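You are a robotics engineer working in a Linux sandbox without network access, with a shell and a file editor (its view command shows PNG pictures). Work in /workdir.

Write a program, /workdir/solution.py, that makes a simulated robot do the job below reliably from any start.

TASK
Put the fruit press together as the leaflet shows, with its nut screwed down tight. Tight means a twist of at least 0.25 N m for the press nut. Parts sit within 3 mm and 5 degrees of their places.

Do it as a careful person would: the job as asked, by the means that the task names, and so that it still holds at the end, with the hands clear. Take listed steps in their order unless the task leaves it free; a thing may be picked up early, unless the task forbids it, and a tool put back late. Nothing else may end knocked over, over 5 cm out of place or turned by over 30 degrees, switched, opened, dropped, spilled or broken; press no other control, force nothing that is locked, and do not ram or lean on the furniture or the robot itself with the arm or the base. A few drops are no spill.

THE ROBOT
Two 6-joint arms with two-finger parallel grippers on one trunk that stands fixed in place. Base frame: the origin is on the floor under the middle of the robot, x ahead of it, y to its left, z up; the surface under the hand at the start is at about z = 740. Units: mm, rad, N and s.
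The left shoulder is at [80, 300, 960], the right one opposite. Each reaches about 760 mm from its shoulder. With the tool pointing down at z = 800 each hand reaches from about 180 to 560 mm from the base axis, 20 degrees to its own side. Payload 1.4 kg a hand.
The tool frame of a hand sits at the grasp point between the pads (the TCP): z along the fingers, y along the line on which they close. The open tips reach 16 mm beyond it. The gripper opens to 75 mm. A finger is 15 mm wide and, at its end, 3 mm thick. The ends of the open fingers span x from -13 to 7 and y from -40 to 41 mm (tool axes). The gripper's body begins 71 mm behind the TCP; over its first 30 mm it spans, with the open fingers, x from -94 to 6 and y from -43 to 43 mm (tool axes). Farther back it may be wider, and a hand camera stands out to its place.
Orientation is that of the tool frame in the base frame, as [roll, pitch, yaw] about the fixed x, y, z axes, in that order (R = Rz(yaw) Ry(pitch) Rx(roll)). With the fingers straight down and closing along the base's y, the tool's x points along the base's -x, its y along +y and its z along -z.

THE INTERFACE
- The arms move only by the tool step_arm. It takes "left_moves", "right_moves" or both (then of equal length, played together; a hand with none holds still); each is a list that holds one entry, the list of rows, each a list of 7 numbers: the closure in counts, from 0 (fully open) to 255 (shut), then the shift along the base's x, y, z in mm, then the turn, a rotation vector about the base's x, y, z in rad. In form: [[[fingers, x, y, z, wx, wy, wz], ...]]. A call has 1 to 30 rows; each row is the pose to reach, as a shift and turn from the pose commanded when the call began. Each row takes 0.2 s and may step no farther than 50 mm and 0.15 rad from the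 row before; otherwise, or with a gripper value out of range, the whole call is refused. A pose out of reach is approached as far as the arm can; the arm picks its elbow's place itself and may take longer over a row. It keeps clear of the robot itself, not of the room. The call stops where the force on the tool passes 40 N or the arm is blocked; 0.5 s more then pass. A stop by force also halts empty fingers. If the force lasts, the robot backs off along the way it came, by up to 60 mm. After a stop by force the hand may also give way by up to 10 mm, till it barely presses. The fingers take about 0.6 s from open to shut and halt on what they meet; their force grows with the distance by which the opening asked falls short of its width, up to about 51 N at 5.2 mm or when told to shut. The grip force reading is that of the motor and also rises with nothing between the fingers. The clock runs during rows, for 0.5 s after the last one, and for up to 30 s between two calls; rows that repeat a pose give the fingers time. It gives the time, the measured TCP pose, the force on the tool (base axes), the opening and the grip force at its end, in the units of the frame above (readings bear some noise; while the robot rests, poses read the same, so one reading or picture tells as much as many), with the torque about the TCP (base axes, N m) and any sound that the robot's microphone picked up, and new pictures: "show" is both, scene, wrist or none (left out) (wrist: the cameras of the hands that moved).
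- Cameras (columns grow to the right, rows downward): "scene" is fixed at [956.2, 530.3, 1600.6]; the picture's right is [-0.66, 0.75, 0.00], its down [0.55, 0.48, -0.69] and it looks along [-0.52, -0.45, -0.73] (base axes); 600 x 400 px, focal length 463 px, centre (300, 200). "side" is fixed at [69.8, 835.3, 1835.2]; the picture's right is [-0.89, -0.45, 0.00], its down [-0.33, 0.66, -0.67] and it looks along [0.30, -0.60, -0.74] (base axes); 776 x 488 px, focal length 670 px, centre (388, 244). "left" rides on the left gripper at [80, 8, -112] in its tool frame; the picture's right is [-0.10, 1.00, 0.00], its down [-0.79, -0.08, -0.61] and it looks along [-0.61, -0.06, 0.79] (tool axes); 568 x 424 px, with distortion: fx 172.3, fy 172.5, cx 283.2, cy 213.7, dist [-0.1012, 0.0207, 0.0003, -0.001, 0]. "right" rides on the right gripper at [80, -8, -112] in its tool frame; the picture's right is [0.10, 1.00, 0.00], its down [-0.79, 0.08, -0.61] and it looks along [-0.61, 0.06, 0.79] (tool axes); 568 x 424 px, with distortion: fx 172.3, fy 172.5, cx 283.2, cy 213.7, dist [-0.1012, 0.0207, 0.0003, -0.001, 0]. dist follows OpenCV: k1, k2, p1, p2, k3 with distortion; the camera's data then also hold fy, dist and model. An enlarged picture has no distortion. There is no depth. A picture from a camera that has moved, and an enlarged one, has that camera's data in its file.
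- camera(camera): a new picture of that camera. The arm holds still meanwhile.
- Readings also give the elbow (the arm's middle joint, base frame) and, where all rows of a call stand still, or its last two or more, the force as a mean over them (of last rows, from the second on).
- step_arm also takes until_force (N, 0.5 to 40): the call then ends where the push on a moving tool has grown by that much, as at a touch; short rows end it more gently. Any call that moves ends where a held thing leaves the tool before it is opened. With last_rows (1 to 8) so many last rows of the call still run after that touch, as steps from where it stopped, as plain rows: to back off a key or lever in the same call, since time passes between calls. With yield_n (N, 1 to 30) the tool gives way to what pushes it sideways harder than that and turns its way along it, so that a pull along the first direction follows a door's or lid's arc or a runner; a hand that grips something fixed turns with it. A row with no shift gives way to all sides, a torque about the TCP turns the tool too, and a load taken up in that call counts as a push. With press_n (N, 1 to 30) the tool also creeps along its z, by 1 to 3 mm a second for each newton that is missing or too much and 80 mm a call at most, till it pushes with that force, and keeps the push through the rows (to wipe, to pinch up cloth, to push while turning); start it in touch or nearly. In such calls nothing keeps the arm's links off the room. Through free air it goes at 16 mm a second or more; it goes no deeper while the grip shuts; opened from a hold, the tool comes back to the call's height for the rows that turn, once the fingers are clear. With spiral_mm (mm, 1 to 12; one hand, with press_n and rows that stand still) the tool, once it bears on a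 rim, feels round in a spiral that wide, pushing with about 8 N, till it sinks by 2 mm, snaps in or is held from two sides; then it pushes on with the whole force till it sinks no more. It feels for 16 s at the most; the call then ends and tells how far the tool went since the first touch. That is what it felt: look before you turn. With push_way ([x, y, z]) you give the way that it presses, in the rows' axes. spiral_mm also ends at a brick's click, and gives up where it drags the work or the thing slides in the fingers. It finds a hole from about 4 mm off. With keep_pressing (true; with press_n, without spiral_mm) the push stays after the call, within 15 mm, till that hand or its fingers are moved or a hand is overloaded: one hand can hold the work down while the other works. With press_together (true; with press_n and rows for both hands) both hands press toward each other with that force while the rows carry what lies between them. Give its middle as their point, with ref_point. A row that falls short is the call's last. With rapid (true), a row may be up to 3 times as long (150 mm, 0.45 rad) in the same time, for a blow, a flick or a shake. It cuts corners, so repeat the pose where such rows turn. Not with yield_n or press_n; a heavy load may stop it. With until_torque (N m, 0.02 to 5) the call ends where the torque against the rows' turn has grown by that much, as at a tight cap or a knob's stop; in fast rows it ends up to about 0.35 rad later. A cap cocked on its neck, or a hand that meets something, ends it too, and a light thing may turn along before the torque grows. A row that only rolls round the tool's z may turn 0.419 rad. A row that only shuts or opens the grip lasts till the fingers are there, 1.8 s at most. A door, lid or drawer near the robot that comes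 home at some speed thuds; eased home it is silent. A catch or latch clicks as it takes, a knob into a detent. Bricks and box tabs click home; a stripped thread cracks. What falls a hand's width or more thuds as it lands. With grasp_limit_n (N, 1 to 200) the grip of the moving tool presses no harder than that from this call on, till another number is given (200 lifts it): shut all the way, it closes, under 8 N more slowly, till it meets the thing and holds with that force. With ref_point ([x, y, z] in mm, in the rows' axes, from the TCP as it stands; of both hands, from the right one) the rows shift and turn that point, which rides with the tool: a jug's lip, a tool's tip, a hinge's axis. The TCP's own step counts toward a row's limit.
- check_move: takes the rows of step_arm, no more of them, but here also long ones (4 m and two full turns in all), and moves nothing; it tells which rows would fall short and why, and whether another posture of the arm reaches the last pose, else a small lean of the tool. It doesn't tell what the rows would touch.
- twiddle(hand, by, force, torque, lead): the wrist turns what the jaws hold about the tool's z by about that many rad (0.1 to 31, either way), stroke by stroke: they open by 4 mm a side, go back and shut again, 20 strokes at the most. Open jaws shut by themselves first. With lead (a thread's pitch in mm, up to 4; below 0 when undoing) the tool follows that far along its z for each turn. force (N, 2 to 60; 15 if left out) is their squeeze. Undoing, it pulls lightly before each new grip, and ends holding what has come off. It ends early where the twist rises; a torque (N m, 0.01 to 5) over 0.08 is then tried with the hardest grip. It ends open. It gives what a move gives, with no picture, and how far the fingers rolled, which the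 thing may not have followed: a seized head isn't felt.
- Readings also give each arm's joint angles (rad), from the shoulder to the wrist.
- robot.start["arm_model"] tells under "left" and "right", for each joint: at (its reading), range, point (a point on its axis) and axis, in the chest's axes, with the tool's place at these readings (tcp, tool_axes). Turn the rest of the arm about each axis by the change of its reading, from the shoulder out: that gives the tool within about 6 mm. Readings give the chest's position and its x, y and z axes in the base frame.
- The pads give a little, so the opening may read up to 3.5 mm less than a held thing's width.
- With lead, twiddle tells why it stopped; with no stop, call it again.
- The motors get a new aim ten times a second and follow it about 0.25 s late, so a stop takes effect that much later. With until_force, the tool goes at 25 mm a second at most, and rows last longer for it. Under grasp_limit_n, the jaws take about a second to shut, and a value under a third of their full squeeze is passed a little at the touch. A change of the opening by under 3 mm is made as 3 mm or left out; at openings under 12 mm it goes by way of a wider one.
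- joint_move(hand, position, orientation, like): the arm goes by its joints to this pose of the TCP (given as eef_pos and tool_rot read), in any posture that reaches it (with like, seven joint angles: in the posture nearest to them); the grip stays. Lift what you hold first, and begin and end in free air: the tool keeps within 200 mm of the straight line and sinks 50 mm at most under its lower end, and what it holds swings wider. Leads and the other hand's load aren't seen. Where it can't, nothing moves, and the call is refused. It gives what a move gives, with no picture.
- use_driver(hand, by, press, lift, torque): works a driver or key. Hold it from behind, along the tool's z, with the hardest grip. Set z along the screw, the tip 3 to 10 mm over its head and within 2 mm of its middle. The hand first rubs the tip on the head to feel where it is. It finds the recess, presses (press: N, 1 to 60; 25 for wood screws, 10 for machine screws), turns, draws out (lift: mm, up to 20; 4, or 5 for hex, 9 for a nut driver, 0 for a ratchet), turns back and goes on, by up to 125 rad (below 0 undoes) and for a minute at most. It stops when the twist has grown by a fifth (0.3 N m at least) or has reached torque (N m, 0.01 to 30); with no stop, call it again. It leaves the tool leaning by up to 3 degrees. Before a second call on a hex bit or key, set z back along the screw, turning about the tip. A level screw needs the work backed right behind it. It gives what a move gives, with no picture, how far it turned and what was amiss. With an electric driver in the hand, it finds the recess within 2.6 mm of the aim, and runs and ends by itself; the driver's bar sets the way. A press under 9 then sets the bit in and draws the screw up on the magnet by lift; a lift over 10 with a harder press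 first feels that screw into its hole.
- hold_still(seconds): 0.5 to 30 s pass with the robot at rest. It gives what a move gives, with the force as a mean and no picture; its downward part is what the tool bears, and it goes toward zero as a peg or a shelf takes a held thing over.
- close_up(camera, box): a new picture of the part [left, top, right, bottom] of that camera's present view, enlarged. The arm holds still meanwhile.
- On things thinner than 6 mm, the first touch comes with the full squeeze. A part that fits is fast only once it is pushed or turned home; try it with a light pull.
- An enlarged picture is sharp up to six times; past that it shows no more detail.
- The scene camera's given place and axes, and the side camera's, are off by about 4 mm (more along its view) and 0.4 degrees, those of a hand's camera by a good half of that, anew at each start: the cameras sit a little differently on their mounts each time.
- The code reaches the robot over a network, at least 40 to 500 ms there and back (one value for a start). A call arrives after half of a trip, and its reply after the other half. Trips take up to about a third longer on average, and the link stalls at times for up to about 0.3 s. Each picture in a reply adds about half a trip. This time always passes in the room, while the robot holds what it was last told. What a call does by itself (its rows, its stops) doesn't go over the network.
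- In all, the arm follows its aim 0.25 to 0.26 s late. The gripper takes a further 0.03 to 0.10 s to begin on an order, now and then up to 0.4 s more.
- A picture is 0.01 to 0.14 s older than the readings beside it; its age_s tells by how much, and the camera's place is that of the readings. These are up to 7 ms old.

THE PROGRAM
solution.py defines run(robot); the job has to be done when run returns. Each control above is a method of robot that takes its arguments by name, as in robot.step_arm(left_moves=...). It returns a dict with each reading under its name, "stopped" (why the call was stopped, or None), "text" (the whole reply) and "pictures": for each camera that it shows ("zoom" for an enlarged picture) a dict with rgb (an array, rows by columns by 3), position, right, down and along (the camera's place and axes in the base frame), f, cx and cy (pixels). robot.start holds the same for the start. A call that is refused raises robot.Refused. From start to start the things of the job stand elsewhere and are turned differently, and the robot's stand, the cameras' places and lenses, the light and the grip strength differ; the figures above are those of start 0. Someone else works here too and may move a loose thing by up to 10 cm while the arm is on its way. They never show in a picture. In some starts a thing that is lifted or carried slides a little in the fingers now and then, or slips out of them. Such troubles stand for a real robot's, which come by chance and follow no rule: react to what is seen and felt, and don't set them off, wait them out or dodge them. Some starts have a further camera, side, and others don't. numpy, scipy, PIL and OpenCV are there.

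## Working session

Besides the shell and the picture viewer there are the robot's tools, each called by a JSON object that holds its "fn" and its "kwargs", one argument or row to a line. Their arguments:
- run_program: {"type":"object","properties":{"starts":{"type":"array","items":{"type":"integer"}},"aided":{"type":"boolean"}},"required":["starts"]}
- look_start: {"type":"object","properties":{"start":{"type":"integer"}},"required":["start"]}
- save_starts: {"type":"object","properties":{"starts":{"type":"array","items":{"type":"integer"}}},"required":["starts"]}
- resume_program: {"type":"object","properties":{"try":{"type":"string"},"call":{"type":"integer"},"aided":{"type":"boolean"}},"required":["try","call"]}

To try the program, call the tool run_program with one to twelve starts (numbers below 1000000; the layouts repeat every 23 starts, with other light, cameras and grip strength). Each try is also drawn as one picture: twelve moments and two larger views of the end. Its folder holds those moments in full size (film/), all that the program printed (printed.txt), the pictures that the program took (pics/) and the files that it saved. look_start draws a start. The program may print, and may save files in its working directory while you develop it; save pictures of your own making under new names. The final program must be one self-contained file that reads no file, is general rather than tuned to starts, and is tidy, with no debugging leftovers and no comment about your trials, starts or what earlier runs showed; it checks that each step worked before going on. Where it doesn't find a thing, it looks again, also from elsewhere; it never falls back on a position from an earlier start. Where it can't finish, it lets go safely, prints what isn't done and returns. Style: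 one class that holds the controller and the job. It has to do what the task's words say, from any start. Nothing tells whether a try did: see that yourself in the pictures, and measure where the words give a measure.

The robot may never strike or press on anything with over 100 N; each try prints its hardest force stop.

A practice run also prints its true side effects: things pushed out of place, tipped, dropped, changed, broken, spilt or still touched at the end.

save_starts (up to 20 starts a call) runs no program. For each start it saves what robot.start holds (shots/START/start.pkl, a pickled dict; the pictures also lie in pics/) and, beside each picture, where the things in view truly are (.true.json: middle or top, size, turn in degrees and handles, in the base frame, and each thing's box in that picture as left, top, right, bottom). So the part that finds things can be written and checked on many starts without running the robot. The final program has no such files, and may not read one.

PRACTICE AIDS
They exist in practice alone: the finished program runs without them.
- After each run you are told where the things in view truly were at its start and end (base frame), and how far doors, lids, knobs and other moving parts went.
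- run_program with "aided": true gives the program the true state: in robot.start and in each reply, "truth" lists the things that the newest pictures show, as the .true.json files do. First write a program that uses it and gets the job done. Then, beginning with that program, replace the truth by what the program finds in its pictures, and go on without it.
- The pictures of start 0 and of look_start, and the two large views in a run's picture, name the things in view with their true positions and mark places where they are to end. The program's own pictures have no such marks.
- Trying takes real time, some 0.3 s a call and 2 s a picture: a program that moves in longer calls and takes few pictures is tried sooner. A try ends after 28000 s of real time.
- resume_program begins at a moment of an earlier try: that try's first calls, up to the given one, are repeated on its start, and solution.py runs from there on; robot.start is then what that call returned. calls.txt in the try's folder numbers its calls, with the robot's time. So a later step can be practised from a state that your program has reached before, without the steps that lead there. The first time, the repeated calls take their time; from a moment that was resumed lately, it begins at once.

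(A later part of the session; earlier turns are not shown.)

```bash
cd /workdir; cut -c1-7,14-260 runs/029_start58/log.txt | sed 's/  */ /g' | head -90
```

```text
 0.0 UPSET direct merit 0.0
 0.0 UPSET {half plate right merit 3.38 w34/48 lean 10 pad [33. 0. 33.] [349.8 -244.8 740.0 y-5.5 t0.0] -> [-54.7 239.4 173.5 y169.0 t66.3] HANDOVER} {half plate left merit 3.38 w52/66 lean -125 pad [ 29. -17. 8.] [468.8 187.6 913.5 y168.9 t66.3] -
 0.0 take {half plate right merit 3.38 w34/48 lean 10 pad [33. 0. 33.] [349.8 -244.8 740.0 y-5.5 t0.0] -> [-54.7 239.4 173.5 y169.0 t66.3] HANDOVER}
 0.0 travel right [383.0 -244.4 821.9 y84.5 t170.0]
 153.4 . call 72 r 22 miss [1.42 0.29 1.91] F [ 3. 0.9 -1.1] open 48.2
 153.4 fit PLATE (v1) sup 0.82 n 218 [0.6 -0.6 -0.6 | -0.8 0.3 0.4] [350.4 -245.4 739.4 y-5.0 t0.9] TRUE-EST [-2.93 2.69 0.69] yaw -95.0 tilt 0
 154.7 . call 74 r 2 miss [-1.2 0.29 -1.8 ] F [-0.6 -1.2 -0.2] open 48.2
 155.8 . call 75 r 3 miss [ 0.88 0.24 -0.84] F [-1.2 -0.8 2. ] open 48.2
 156.6 . call 76 r 1 miss [ 1.11 0.89 -0.04] F [-0.1 -0.1 0.3] open 48.2
 159.2 . call 78 r 4 miss [0.93 0.53 1.75] F [ 0. -0.6 -2.3] open 33.2
 159.2 travel right [425.6 155.9 914.0 y-46.7 t104.7]
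 169.5 . call 80 r 26 miss [-1.2 0.94 -2.99] F [-0.3 -0.8 -0.5] open 33.2
 169.5 take {half plate left merit 3.38 w52/66 lean -125 pad [ 29. -17. 8.] [468.8 187.6 913.5 y168.9 t66.3] -> [-143.5 -195.9 42.0 y30.1 t180.0] RELAY}
 169.5 travel left [432.1 238.6 939.0 y-137.2 t115.7]
 173.9 . call 81 l 18 miss [-0.68 -2.04 0.32] F [ 0.5 -0.5 1. ] open 65.7
 173.9 fit PLATE (v2) sup 0.62 n 96 [-5.4 -6.3 -10.7 | -0.6 1.1 -0.6] [462.2 182.2 899.7 y169.2 t64.6] TRUE-EST [0.71 3.22 4.57] yaw 117.0 tilt 64
 175.1 . call 83 l 2 miss [-1.21 1.51 -1.96] F [1. 1.2 0. ] open 65.7
 176.3 . call 84 l 3 miss [ 0.6 -0.06 0.53] F [ 2. 1.3 -1.3] open 65.7
 177.1 . call 85 l 1 miss [ 0.13 1.22 -1.15] F [-0.3 0.7 -0.2] open 65.7
 178.8 leave right axial=True
 179.6 . call 87 r 1 miss [ 1.03 -1.41 0.41] F [-1.4 -1.7 -1. ] open 33.2
 182.4 . call 89 r 5 miss [ 1.25 -0.86 1.56] F [ 1.6 1.5 -0.8] open 43.3
 182.4 park right
 188.7 . call 90 r 28 miss [-1.38 -0.14 3.48] F [ 0.9 0.2 -0.9] open 43.3
 188.7 put {half plate left merit 3.38 w52/66 lean -125 pad [ 29. -17. 8.] [468.8 187.6 913.5 y168.9 t66.3] -> [-143.5 -195.9 42.0 y30.1 t180.0] RELAY}
 188.7 travel left [391.6 -211.1 804.1 y120.0 t124.9]
 197.2 . call 92 l 27 miss [-2.92 0.9 -0.1 ] F [-0.7 1.5 0.7] open 51.5
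 197.2 examine_hold left True
 197.2 fit PLATE (v3) sup 0.70 n 52 [-0.6 1.1 1.1 | 0.3 -0.1 0.1] [375.6 -245.6 808.0 y29.8 t179.7] TRUE-EST [-3.22 3.86 -2.05] yaw 118.0 tilt 180
 197.2 fit PLATE (v3) sup 0.72 n 51 [-0.8 1.4 1.2 | 0.1 -0.1 -0.0] [375.5 -245.3 808.1 y29.7 t179.8] TRUE-EST [-3.08 3.66 -2.14] yaw 118.0 tilt 180
 197.2 fit PLATE (v3) sup 0.72 n 51 [-0.8 1.4 1.2 | 0.1 -0.1 -0.0] [375.4 -245.3 808.1 y29.6 t179.8] TRUE-EST [-3.06 3.63 -2.16] yaw 118.0 tilt 180
 198.5 . call 94 l 2 miss [-2.12 3.39 -3.89] F [-1.4 1.7 0.4] open 51.5
 199.3 . call 95 l 1 miss [-1.02 1.24 -1. ] F [-0.7 1.7 -0.4] open 51.5
 200.1 . call 96 l 1 miss [-0.68 1.13 -1.02] F [-1.7 2. -0.4] open 51.5
 200.8 . call 97 l 1 miss [0.28 0.39 0.58] F [-2.3 3. -0.1] open 51.5
 202.0 . call 98 l 3 miss [ 1.01 -1.98 5.98] F [-0.5 1.3 1.3] open 51.5
 202.0 leave left
 202.8 . call 99 l 1 miss [ 0.26 -0.18 0.88] F [-1.5 2.3 -1.2] open 51.5
 205.4 . call 101 l 4 miss [ 1.01 -0.27 -1.57] F [-0.7 -0.3 -2.1] open 61.5
 205.4 === MARK upset2 after call 101
 205.4 === STEP 2 after call 101
 205.4 do_step 2
 205.4 choose (half plate[379.2 -247.6 782.0 y30.0 t180.0]) ([0.0 0.0 45.0 y180.0 t0.0])
 205.4 -> {half plate right merit 3.23 w52/66 lean 150 pad [ 29. -17. 11.] [379.2 -247.6 782.0 y30.0 t180.0] -> [-96.4 241.8 140.8 y111.4 t53.7] HANDOVER}
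 205.4 take {half plate right merit 3.23 w52/66 lean 150 pad [ 29. -17. 11.] [379.2 -247.6 782.0 y30.0 t180.0] -> [-96.4 241.8 140.8 y111.4 t53.7] HANDOVER}
 205.4 travel right [397.2 -220.8 819.9 y120.0 t150.0]
 205.4 park left
 216.6 . call 103 l 32 miss [2.8 2.69 3.57] F [1.7 1.7 1.2] open 61.5
 221.3 . call 104 r 20 miss [-0.97 0.01 -2.41] F [-2.2 -0.4 1.1] open 66.2
 221.3 fit PLATE (v4) sup 0.82 n 86 [-0.8 0.0 -0.2 | 0.3 0.1 -1.7] [378.3 -247.6 781.8 y28.3 t179.7] TRUE-EST [-1.26 2.51 0.13] yaw 118.0 tilt 180
 222.2 . call 106 r 1 miss [ 0.62 -0.02 -0.26] F [ 2. 0.1 -1.5] open 66.2
 223.4 . call 107 r 3 miss [-0.67 -1.06 -0.91] F [-0.9 0.4 0.9] open 66.2
 224.2 . call 108 r 1 miss [-0.31 -0.51 0.21] F [-1.7 -0.4 0.9] open 66.2
 226.8 . call 110 r 4 miss [-0.16 -1.25 -1.3 ] F [-0.9 0.3 -0.9] open 51.9
 226.8 travel right [428.0 220.6 891.1 y84.2 t76.8]
 242.1 . call 113 r 55 miss [-1.25 2.76 -1.56] F [-0.6 -2.4 0.7] open 51.9
 242.1 take {half plate left merit 3.69 w24/38 lean 70 pad [33. 0. 35.] [427.1 190.1 880.8 y111.3 t53.7] -> [0.0 0.0 45.0 y180.0 t0.0]}
 242.1 travel left [442.2 248.0 953.9 y156.0 t137.1]
 246.2 . call 114 l 17 miss [ 0.38 1.57 -3.8 ] F [-4.3 -1.7 0.1] open 37.5
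 246.2 fit PLATE (v5) sup 0.57 n 77 [-2.6 -0.1 -6.0 | 0.1 0.1 -0.7] [423.2 192.7 873.3 y110.4 t54.0] TRUE-EST [-0.54 -0.66 1.69] yaw 50.0 tilt 53
 247.4 . call 116 l 2 miss [1.79 0.35 0.57] F [ 3.3 1.1 -0.3] open 37.5
 248.6 . call 117 l 3 miss [ 0.74 -0.61 -0.19] F [2.9 0.7 0.4] open 37.5
 249.4 . call 118 l 1 miss [-0.31 -0.01 -0.99] F [ 2.6 0.1 -0.4] open 37.5
 250.6 leave right axial=True
 251.4 . call 120 r 1 miss [-1.19 1.04 0.44] F [-0.1 -0.7 -0.4] open 51.9
 254.1 ROBOT step_arm None ['the right forearm leant on something, up to 6 N']
 254.1 . call 122 r 4 miss [ 7.09 -0.28 -3.98] F [2.3 2.3 0.7] open 62.0
 254.1 park right
 263.1 ROBOT step_arm stopped in row 30 (right hand): the arm was blocked (hand on the other arm); the commanded pose is now the measured one ['stopped in row 30 (right hand): the arm was blocked (hand on the other arm); the commanded pose is now the
 263.1 . call 123 r 62 miss [294.5 645.31 -77.36] F [-2.4 -0.9 1.2] open 62.2
 263.1 TROUBLE the right arm was stopped: stopped in row 30 (right hand): the arm was blocked (hand on the other arm); the commanded pose is now the measured one
 263.1 free_hands
 265.6 . call 125 r 3 miss [ -5.97 -1.08 -24.77] F [-0.3 1.1 -3.2] open 72.1
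 267.1 . call 126 l 2 miss [ 55.4 -39.68 27.04] F [-4. -0.4 -1.2] open 23.2
 267.1 unload {half plate left merit 3.69 w24/38 lean 70 pad [33. 0. 35.] [427.1 190.1 880.8 y111.3 t53.7] -> [0.0 0.0 45.0 y180.0 t0.0]}
 267.1 put {half plate left merit 3.69 w24/38 lean 70 pad [33. 0. 35.] [535.3 346.8 737.0 y-90.0 t90.0] -> [11.5 398.8 -3.0 y-89.9 t90.0] RELAY}
 267.1 travel left [535.3 381.8 802.8 y-90.0 t159.8]
 267.1 park right
 279.5 . call 129 r 47 miss [-0.76 0.2 -2.78] F [ 0.7 -0.7 0.3] open 72.0
 287.7 . call 131 l 20 miss [ 45.2 -30.36 13.6 ] F [-5.9 -1.2 -2. ] open 23.2
 287.7 examine_hold left True
 287.7 fit PLATE (v6) sup 0.74 n 112 [0.2 0.8 -0.6 | -0.2 0.1 0.0] [580.7 317.2 775.0 y-118.5 t77.7] TRUE-EST [-10.17 1.4 -1.23] yaw 170.0 tilt 78
 287.7 fit PLATE (v6) sup 0.74 n 112 [0.2 0.8 -0.6 | -0.2 0.1 0.0] [580.8 317.2 775.0 y-118.5 t77.7] TRUE-EST [-10.17 1.39 -1.19] yaw 170.0 tilt 78
 287.7 fit PLATE (v6) sup 0.74 n 112 [0.2 0.8 -0.6 | -0.2 0.1 0.0] [580.8 317.2 775.0 y-118.5 t77.7] TRUE-EST [-10.17 1.39 -1.18] yaw 170.0 tilt 78
 288.9 ROBOT step_arm None ["left hand out of reach, approached as far as the arm can: row 1 (row 1: the arm can't take that pose from this posture; short by 10.0 mm and 0.035 rad)"]
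 288.9 . call 133 l 7 miss [ 73.77 -33.76 45.59] F [-3.5 -0.3 -0.3] open 23.2
 288.9 TROUBLE the left arm was stopped: out of reach
 288.9 free_hands
 290.8 . call 135 l 1 miss [ -5.61 -0.39 -10.64] F [ 5. 2.3 -0.7] open 23.2
 290.8 unload {half plate left merit 3.69 w24/38 lean 70 pad [33. 0. 35.] [535.3 346.8 737.0 y-90.0 t90.0] -> [11.5 398.8 -3.0 y-89.9 t90.0] RELAY}
```

View /workdir/runs/029_start58/film.png

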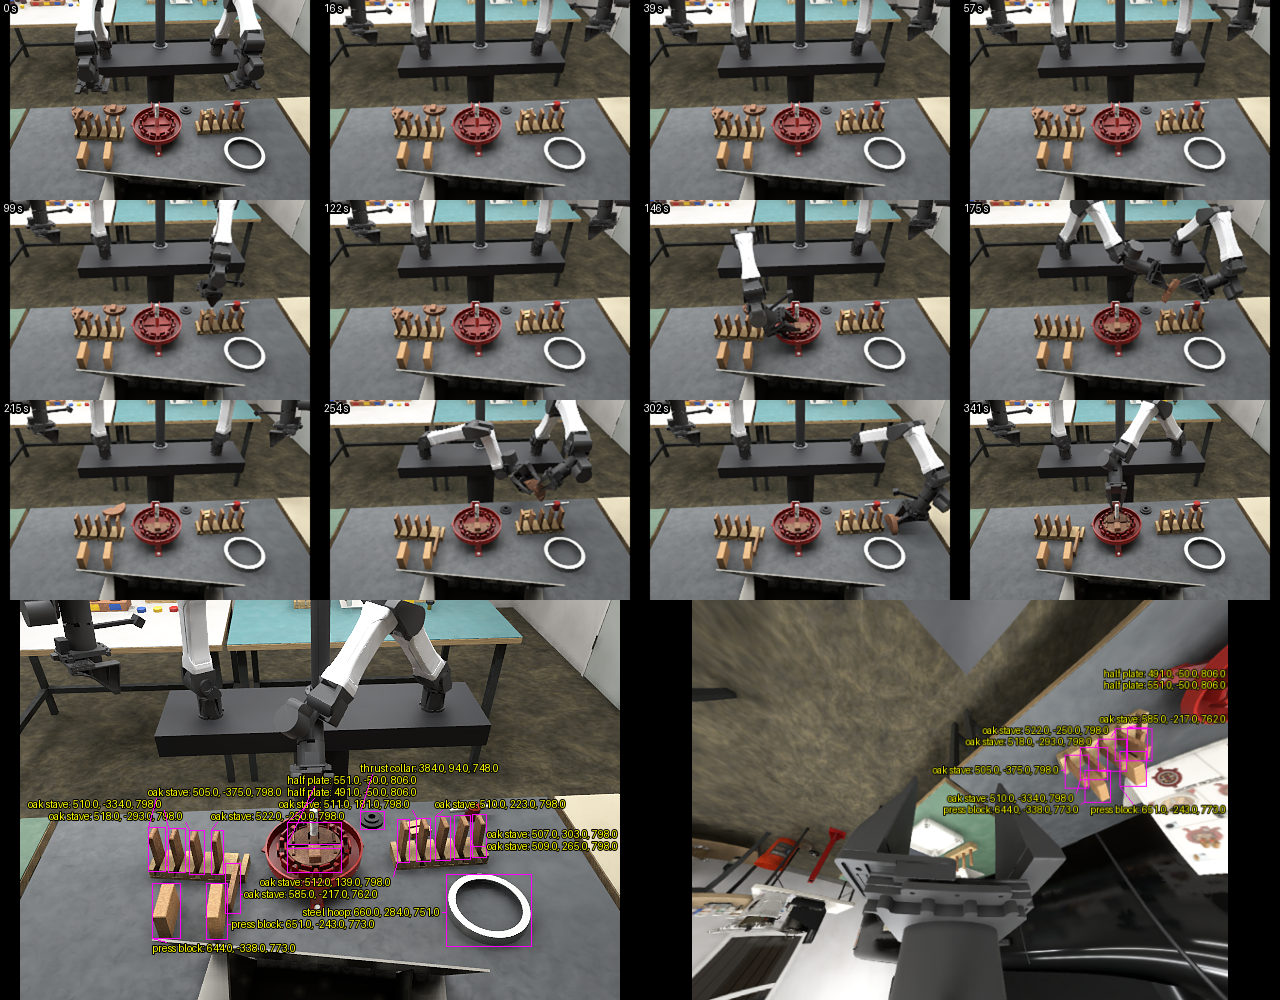

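```bash
cd /workdir; wc -l src/*.py; ls dev runs | head -100
```

```text
   215 src/a_geo.py
   166 src/b_solid.py
   287 src/c_parts.py
   263 src/d_vision.py
   434 src/e_job.py
   542 src/f_job.py
  1907 total
dev:
ba.py
bench.py
bench_make.py
build.sh
calib.py
ch.sh
chaos.py
dims.py
e1.py
e2.py
e3.py
e4.py
exp_base.py
fake.py
fit0.py
grid.py
h1.py
h3.py
kin.py
lg.sh
load.py
load2.py
mc.py
mont.py
moved.py
off.py
plot.py
res.sh
shapes0.py
sub.py
sum.sh
t1.py
t2.py
t3.py
t4.py
t5.py
t6.py
t7.py
tools.py
topple.py
u1.py
u2.py
u3.py
u4.py
u5.py
u6.py
u7.py
u8.py
u9.py
v1.py
v2.py
v3.py
v4.py
v5.py
v6.py
v8.py
v9.py
vis.py
w1.py
w2.py
w3.py
w4.py
w5.py
w6.py
wrap.py
x0.py
x1.py
x2.py
x3.py
x4.py
y1.py
y2.py
y3.py
z1.py
z2.py
z3.py
z4.py
z5.py

runs:
002_start0
003_start0
003_start1
003_start12
003_start15
003_start3
003_start9
004_start0
004_start12
004_start3
005_start0
005_start12
005_start3
006_start12
007_start0
007_start3
008_start0
008_start1
008_start10
```

```bash
cd /workdir; cat src/a_geo.py src/b_solid.py
```

```text
"""Assembles the fruit press as its leaflet shows and screws its nut down tight.

Every part is found by fitting its model to the edges in the pictures. The bolted base is the landmark against which
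the arms and cameras are calibrated. Lengths are in mm, angles in rad, poses are 4 x 4 matrices in the base frame.
"""
from contextlib import suppress
from dataclasses import make_dataclass
from functools import cache
from itertools import product
from types import SimpleNamespace

import cv2
import numpy as np
from scipy.optimize import linear_sum_assignment
from scipy.spatial.transform import Rotation

BENCH_Z = 740.0
UP = np.array([0.0, 0.0, 1.0])


# ---------------------------------------------------------------------------------------------------- geometry

def unit(v):
    v = np.asarray(v, float)
    return v / np.maximum(np.linalg.norm(v, axis=-1, keepdims=True), 1e-12)


def rot(v):
    angle = np.linalg.norm(v)
    x, y, z = np.divide(v, max(angle, 1e-12))
    K = np.array([[0, -z, y], [z, 0, -x], [-y, x, 0]])
    return np.eye(3) + np.sin(angle) * K + (1 - np.cos(angle)) * K @ K


def rotvec(R):
    return Rotation.from_matrix(R).as_rotvec()


def about(axis, angle):
    """Turns about the x, y or z axis (0, 1, 2); the angle may be an array."""
    R = np.zeros(np.shape(angle) + (3, 3))
    i, j = (axis + 1) % 3, (axis + 2) % 3
    R[..., axis, axis] = 1
    R[..., i, i] = R[..., j, j] = np.cos(angle)
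    R[..., j, i] = np.sin(angle)
    R[..., i, j] = -R[..., j, i]
    return R


def pose(p=(0, 0, 0), R=np.eye(3)):
    T = np.zeros(np.broadcast_shapes(np.shape(p)[:-1], np.shape(R)[:-2]) + (4, 4))
    T[..., :3, :3], T[..., :3, 3], T[..., 3, 3] = R, p, 1
    return T


def standing(x=0.0, y=0.0, z=0.0, yaw=0.0):
    return pose([x, y, z], about(2, yaw))


def turned(count):
    """That many even turns about the vertical."""
    return pose(R=about(2, 2 * np.pi * np.arange(count) / count))


def inv(T):
    return pose(-T[:3, :3].T @ T[:3, 3], T[:3, :3].T)


def apply(T, points):
    return np.asarray(points, float) @ T[:3, :3].T + T[:3, 3]


def shifted(T, shift):
    return pose(shift) @ T


def twist(T, x):
    """T shifted by x[:3] and turned by x[3:] about its own origin, in base axes."""
    return pose(T[:3, 3] + x[:3], rot(x[3:]) @ T[:3, :3])


def offset(T, origin):
    """The twist that takes origin to T."""
    return np.r_[T[:3, 3] - origin[:3, 3], rotvec(T[:3, :3] @ origin[:3, :3].T)]


def between(start, end, mm, rad):
    """Poses on the straight way from start (left out) to end, in steps of at most that size."""
    way = offset(end, start)
    count = int(max(np.linalg.norm(way[:3]) / mm, np.linalg.norm(way[3:]) / rad)) + 1
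    return [twist(start, way * (k + 1) / count) for k in range(count)]


def yaw_of(T):
    return np.arctan2(T[1, 0], T[0, 0])


def tilt_of(T):
    return np.arccos(np.clip(T[2, 2], -1, 1))


def doubt(shift, rise, tilt, turn):
    """Covariance of a pose from its spreads in the plane, in height, in tilt and about the vertical."""
    return np.diag(np.square([shift, shift, rise, tilt, tilt, turn]))


# -------------------------------------------------------------------------------------------------------- arms

SIDE, OTHER = {'left': 1.0, 'right': -1.0}, {'left': 'right', 'right': 'left'}
SHOULDER = {hand: np.array([60, 300 * side, 960]) for hand, side in SIDE.items()}
UPPER_ARM, FOREARM, WRIST = 264.0, 252.23, 74.0
TCP_FROM_WRIST = np.array([44.0, 0.0, 166.3])
DOWNWARD = np.diag([-1.0, 1.0, -1.0])
JOINT_LOW = np.array([-2.5, -1.536, 0.5, -1.536, -1.536, -2.059])
JOINT_HIGH = np.array([2.5, 2.059, 3.054, 1.536, 1.536, 2.059])
GRAVITY = np.array([0, 0, -9.81])
STIFFNESS = np.array([80.0, 80.0, 80.0, 10.0, 10.0, 10.0])  # N m / rad
LAG = np.radians([0.43, 0.85, 0.28, 0.25, 0.37, 0.38])  # how far each joint trails its aim, by friction and play
LAG_ONSET = np.radians([0.07, 0.05, 0.25, 0.25, 0.13, 0.15])  # the travel over which half of that builds up
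LEVERS = np.array([500.0, 500.0, 400.0, 250.0, 250.0, 250.0])  # mm of way that a rad of each joint counts for


# What parts the true tool from the read one: the joints' offsets, their sag under weight, their play, the links'
# lengths, the shoulder's place, the camera's seat, and a rest that holds only near the place where it was seen.
OFFSETS, SAG, PLAY, STRETCH, MOUNT, SEAT, REST = map(slice, (0, 6, 10, 13, 15, 18, 24), (6, 10, 13, 15, 18, 24, 30))
IDEAL = np.zeros(30)
ARM_TYPICAL = np.r_[np.zeros(6), np.radians([0.04, 0.03, 0.25, 0.9]), np.radians([0.2, 0.05, 0.04]), np.zeros(17)]
ARM_SPREAD = np.r_[np.radians([0.7, 0.8, 0.8, 2.5, 2.5, 3.5]), np.radians([0.04, 0.06, 0.1, 0.3]),
                   np.radians([0.05, 0.04, 0.03]), [1.5, 1.5], [6.0, 4.0, 3.0], [2.0, 2.0, 4.0], np.radians([0.25] * 3),
                   np.radians([0.05, 0.05, 0.07, 0.1, 0.1, 0.1])]

# All that is learnt from the landmark: its own pose, the scene camera's error and each arm's errors.
PRESS, SCENE, ARM = slice(0, 3), slice(3, 9), {'left': slice(9, 39), 'right': slice(39, 69)}


def chain(hand, q, errors=IDEAL):
    """Tool pose, a point on each joint's axis, and the axes; q may hold many postures."""
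    q = np.moveaxis(q, -1, 0)
    turn = about(2, q[0])
    out, across = turn[..., 0], turn[..., 1]
    upper, fore = [UPPER_ARM, FOREARM] + errors[STRETCH]

    def link(length, rise):
        return length * (np.cos(rise)[..., None] * out + np.sin(rise)[..., None] * UP)

    lean = np.pi - q[1] - q[2] - q[3]
    shoulder = SHOULDER[hand] + errors[MOUNT] + 20 * out
    elbow = shoulder + link(upper, np.pi / 2 - q[1])
    hinge = elbow + link(fore, 1.811 - q[1] - q[2])
    wrist = hinge + link(WRIST, lean - np.pi / 2)
    leaned = turn @ about(1, -lean)
    R = leaned @ about(0, q[4]) @ about(2, q[5]) @ DOWNWARD
    points = np.stack([shoulder - 20 * out, shoulder, elbow, hinge, wrist, wrist], -2)
    axes = np.stack([turn[..., 2], across, across, across, leaned[..., 0], -R[..., 2]], -2)
    return pose(wrist + R @ TCP_FROM_WRIST, R), points, axes


def forward(hand, q, errors=IDEAL):
    return chain(hand, q, errors)[0]


def inverse(hand, T, errors=IDEAL):
    """Joint angles for tool poses; a pose out of reach gives a stretched arm."""
    R = T[..., :3, :3]
    upper, fore = [UPPER_ARM, FOREARM] + errors[STRETCH]
    wrist = T[..., :3, 3] - R @ TCP_FROM_WRIST - SHOULDER[hand] - errors[MOUNT]
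    turn = np.arctan2(wrist[..., 1], wrist[..., 0])
    M = about(2, -turn) @ R @ DOWNWARD
    lean = np.arctan2(-M[..., 0, 2], M[..., 2, 2])
    x = np.hypot(wrist[..., 0], wrist[..., 1]) - 20 - WRIST * np.sin(lean)
    z = wrist[..., 2] + WRIST * np.cos(lean)
    bend = np.arccos(np.clip((x * x + z * z - upper ** 2 - fore ** 2) / (2 * upper * fore), -1, 1))
    rise = np.arctan2(z, x) + np.arctan2(fore * np.sin(bend), upper + fore * np.cos(bend))
    q1, q2 = np.pi / 2 - rise, 1.811 - np.pi / 2 + bend
    return np.stack([turn, q1, q2, np.pi - q1 - q2 - lean, np.arcsin(np.clip(-M[..., 1, 2], -1, 1)),
                     np.arctan2(M[..., 1, 0], M[..., 1, 1])], -1)


def within_range(q):
    """The posture within the joints' ranges; an arm stretched too far is drawn back along its line."""
    return (q + max(JOINT_LOW[2] - q[2], 0) * np.array([0, -0.5, 1, -0.5, 0, 0])).clip(JOINT_LOW, JOINT_HIGH)


def bearing_of(hand, point):
    return np.arctan2(*(point - SHOULDER[hand])[1::-1])


def room(q):
    """How far a posture stays within the joints' ranges."""
    return np.minimum(q - JOINT_LOW, JOINT_HIGH - q).min(-1)


def joint_torques(hand, q, point, force):
    """Torques (N m) that a force at a point on the tool puts on the joints."""
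    _, points, axes = chain(hand, q)
    return (np.cross(point - points, force) * axes).sum(1) / 1000


def weight_torques(hand, q, load):
    """Torques of the arm's own weight and of a load (kg) in its fingers."""
    T, points, axes = chain(hand, q)
    centres = [points[1:3].mean(0), points[2:4].mean(0), points[3:5].mean(0), points[4],
               apply(T, [-44, 0, -100]), T[:3, 3]]
    masses = np.array([1.47, 0.98, 0.47, 0.4, 0.75, load])
    carried = np.array([1, 2, 3, 4, 5, 5])[:, None] >= np.arange(6)
    moments = (np.cross(np.array(centres)[:, None] - points, GRAVITY) * axes).sum(-1) / 1000
    return masses @ (moments * carried)


def true_joints(hand, q, aim, load, errors):
    """The true joint angles at those readings."""
    angles = q + errors[OFFSETS] + errors[REST]
    angles[1:5] += errors[SAG] * weight_torques(hand, q, load)[1:5]
    angles[[0, 4, 5]] -= errors[PLAY] * np.tanh((aim - q)[[0, 4, 5]] / 0.003)
    return angles


# ------------------------------------------------------------------------------------------------------ shapes

# How each material's upper face looks against the bench: log brightness, log red/green, log green/blue.
BENCH, RED, OAK, BEECH, PINE, STEEL, IRON, RUBBER = range(8)
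LOOKS = np.array([[0, 0, 0], [-0.45, 1.3, 0.1], [0.1, 0.42, 0.33], [0.35, 0.38, 0.5], [0.4, 0.2, 0.5],
                  [0.6, 0, 0.05], [-0.6, 0, 0], [-0.6, 0, 0]])
CHANNELS = np.array([[0.3, 0.6, 0.1], [1, -1, 0], [0, 1, -1]])
TRUST = np.array([1.0, 4.0, 3.0])


def new_shape(corners=(), planes=(), looks=(), marks=(), mark_looks=(), rods=()):
    """Convex solids (corners, planes, looks), marks on their edges (place, tangent, the two faces' normals) and
    places on round sides (rods), whose outline depends on the eye."""
    return SimpleNamespace(corners=list(corners), planes=list(planes), looks=list(looks), rods=list(rods),
                           marks=np.reshape(marks, (-1, 4, 3)), mark_looks=np.array(mark_looks, int), packed=None)


def join(shapes):
    return new_shape(**{key: [item for shape in shapes for item in getattr(shape, key)]
                        for key in ('corners', 'planes', 'looks', 'marks', 'mark_looks', 'rods')})


def moved(shape, T):
    R, p = T[:3, :3], T[:3, 3]
    marks = shape.marks @ R.T
    marks[:, 0] += p
    planes = [np.column_stack([f[:, :3] @ R.T, f[:, 3] + f[:, :3] @ R.T @ p]) for f in shape.planes]
    return new_shape([apply(T, c) for c in shape.corners], planes, shape.looks, marks, shape.mark_looks,
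                     [(T @ rod[0],) + rod[1:] for rod in shape.rods])


def mirrored(shape):
    return moved(shape, np.diag([1.0, -1.0, 1.0, 1.0]))


def around(shape, count):
    return join([moved(shape, T) for T in turned(count)])


def grown(shape, margin):
    return new_shape(shape.corners, [faces + [0, 0, 0, margin] for faces in shape.planes], shape.looks)


def plain(shape):
    return new_shape(shape.corners, shape.planes, shape.looks)


def only_marks(shape, keep=slice(None)):
    return new_shape(marks=shape.marks[keep], mark_looks=shape.mark_looks[keep])


def level(xy, z):
    return np.column_stack([xy, np.full(len(xy), float(z))])


def rect(x0, x1, y0, y1, inset=0.0):
    return [(x0 + inset, y0 + inset), (x1 - inset, y0 + inset), (x1 - inset, y1 - inset), (x0 + inset, y1 - inset)]


def loft(rings, look, step=3.0):
    """A convex solid through stacked counter-clockwise polygons."""
    rings = np.array(rings, float)
    n = rings.shape[1]
    after = np.roll(rings, -1, 1)
    sides = unit(np.cross(after[:-1] - rings[1:], after[1:] - rings[:-1]))
    low, high = (unit(np.cross(r - r.mean(0), np.roll(r, -1, 0) - r.mean(0)).sum(0)) for r in (rings[0], rings[-1]))
    bands = np.concatenate([np.tile(-low, (1, n, 1)), sides, np.tile(high, (1, n, 1))])
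    normals = np.vstack([-low, high, sides.reshape(-1, 3)])
    normals = normals[np.sort(np.unique(normals.round(3) + 0.0, axis=0, return_index=True)[1])]
    edges = [(rings[k, i], after[k, i], bands[k, i], bands[k + 1, i]) for k in range(len(rings)) for i in range(n)]
    edges += [(rings[k, i], rings[k + 1, i], sides[k, i - 1], sides[k, i]) for k in range(len(sides)) for i in range(n)]
    marks = []
    for a, b, n1, n2 in edges:
        count = int(np.linalg.norm(b - a) / step + 0.4) if n1 @ n2 < 0.97 else 0
        marks += [[a + (b - a) * (j + 0.7) / (count + 0.4), unit(b - a), n1, n2] for j in range(count)]
    corners = rings.reshape(-1, 3)
    planes = np.column_stack([normals, (corners @ normals.T).max(0)])
    return new_shape([corners], [planes], [look], marks, [look] * len(marks))


def box(x0, x1, y0, y1, z0, z1, look, top=None, foot=None, step=3.0):
    """A box; top and foot are (inset, height) of the bevels there."""
    rings = [(foot[0], z0), (0, z0 + foot[1])] if foot else [(0, z0)]
    rings += [(0, z1 - top[1]), (top[0], z1)] if top else [(0, z1)]
    return loft([level(rect(x0, x1, y0, y1, inset), z) for inset, z in rings], look, step)


def lathe(profile, look, span=(0, 2 * np.pi), step=3.0):
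    """A convex (radius, height) outline, counter-clockwise, turned about z."""
    profile = np.array(profile, float)
    run = np.roll(profile, -1, 0) - profile
    out = unit(np.column_stack([run[:, 1], -run[:, 0]]))
    arc = span[1] - span[0]

    def swung(rz, a):
        return np.stack(np.broadcast_arrays(rz[..., 0] * np.cos(a), rz[..., 0] * np.sin(a), rz[..., 1]), -1)

    if profile[:, 0].min() > 0:
        cuts = np.linspace(*span, int(arc * np.sqrt(profile[:, 0].max()) / 1.7) + 2)
        solids = [[swung(profile, b), swung(profile, a)] for a, b in zip(cuts, cuts[1:])]
    else:
        solids = [[swung(p, np.linspace(0, 2 * np.pi, 16, endpoint=False)) for p in profile if p[0] > 0]]
    marks, rods = [], []
    for i, p in enumerate(profile):
        count = int(p[0] * arc / step)
        a = span[0] + arc * (np.arange(count) + 0.5) / max(count, 1)
        marks += list(np.stack([swung(p, a), swung(np.array([1.0, 0]), a + np.pi / 2),
                                swung(out[i - 1], a), swung(out[i], a)], 1))
        count = int(np.linalg.norm(run[i]) / step + 0.4) if out[i, 0] > 0.3 else 0
        rods += [(np.eye(4), p + run[i] * (j + 0.7) / (count + 0.4), out[i], look) for j in range(count)]
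    return join([loft(rings, look, np.inf) for rings in solids]
                + [new_shape(marks=marks, mark_looks=[look] * len(marks), rods=rods)])


def gaps(shape, points):
    """About how far points lie outside a shape; below 0 inside."""
    return np.min([(faces[:, :3] @ points.T - faces[:, 3:]).max(0) for faces in shape.planes], 0)


def packed(shape):
    """The solids of a shape as arrays: faces, middles and bounding radii."""
    if shape.packed is None:
        most = max(len(f) for f in shape.planes)
        faces = np.array([np.vstack([f] + [f[:1]] * (most - len(f))) for f in shape.planes])
        middles = np.array([(c.min(0) + c.max(0)) / 2 for c in shape.corners])
        radii = np.array([np.linalg.norm(c - m, axis=1).max() for c, m in zip(shape.corners, middles)])
        shape.packed = faces, middles, radii
    return shape.packed


def cast(shape, eye, rays):
    """Distance, face normal and look of what unit rays from the eye first hit."""
    faces, middles, radii = packed(shape)
    reach, normal, look = np.full(len(rays), np.inf), np.zeros((len(rays), 3)), np.zeros(len(rays), int)
    to = middles - eye
    i, k = np.nonzero((to ** 2).sum(1) - np.maximum(rays @ to.T, 0) ** 2 < radii ** 2)
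    if len(i):
        slope = np.einsum('nfc,nc->nf', faces[k, :, :3], rays[i])
        slope[np.abs(slope) < 1e-9] = 1e-9
        t = (faces[:, :, 3] - faces[:, :, :3] @ eye)[k] / slope
        enter = np.where(slope < 0, t, -np.inf)
        face, enter = enter.argmax(1), enter.max(1)
        hits = np.nonzero((enter > 0) & (enter < np.where(slope > 0, t, np.inf).min(1)))[0]
        hits = hits[np.argsort(-enter[hits])]
        reach[i[hits]], normal[i[hits]] = enter[hits], faces[k[hits], face[hits], :3]
        look[i[hits]] = np.array(shape.looks)[k[hits]]
    return reach, normal, look


def marks_from(shape, eye):
    """The edge marks of a shape, with those on the outlines of its round sides as seen from the eye."""
    marks, looks = [shape.marks], list(shape.mark_looks)
    for T, (r, z), (nr, nz), look in shape.rods:
        e = (eye - T[:3, 3]) @ T[:3, :3]
        swing = np.arccos(np.clip((r * nr + (z - e[2]) * nz) / (nr * np.hypot(e[0], e[1]) + 1e-9), -1, 1))
        for way in (1, -1):
            a, b = np.arctan2(e[1], e[0]) + way * swing, way * 0.3
            mark = np.array([[r * np.cos(a), r * np.sin(a), z], [-nz * np.cos(a), -nz * np.sin(a), nr],
                             [nr * np.cos(a - b), nr * np.sin(a - b), nz], [nr * np.cos(a + b), nr * np.sin(a + b), nz]])
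            mark = mark @ T[:3, :3].T
            mark[0] += T[:3, 3]
            marks.append(mark[None])
            looks.append(look)
    return np.concatenate(marks), np.array(looks, int)
```

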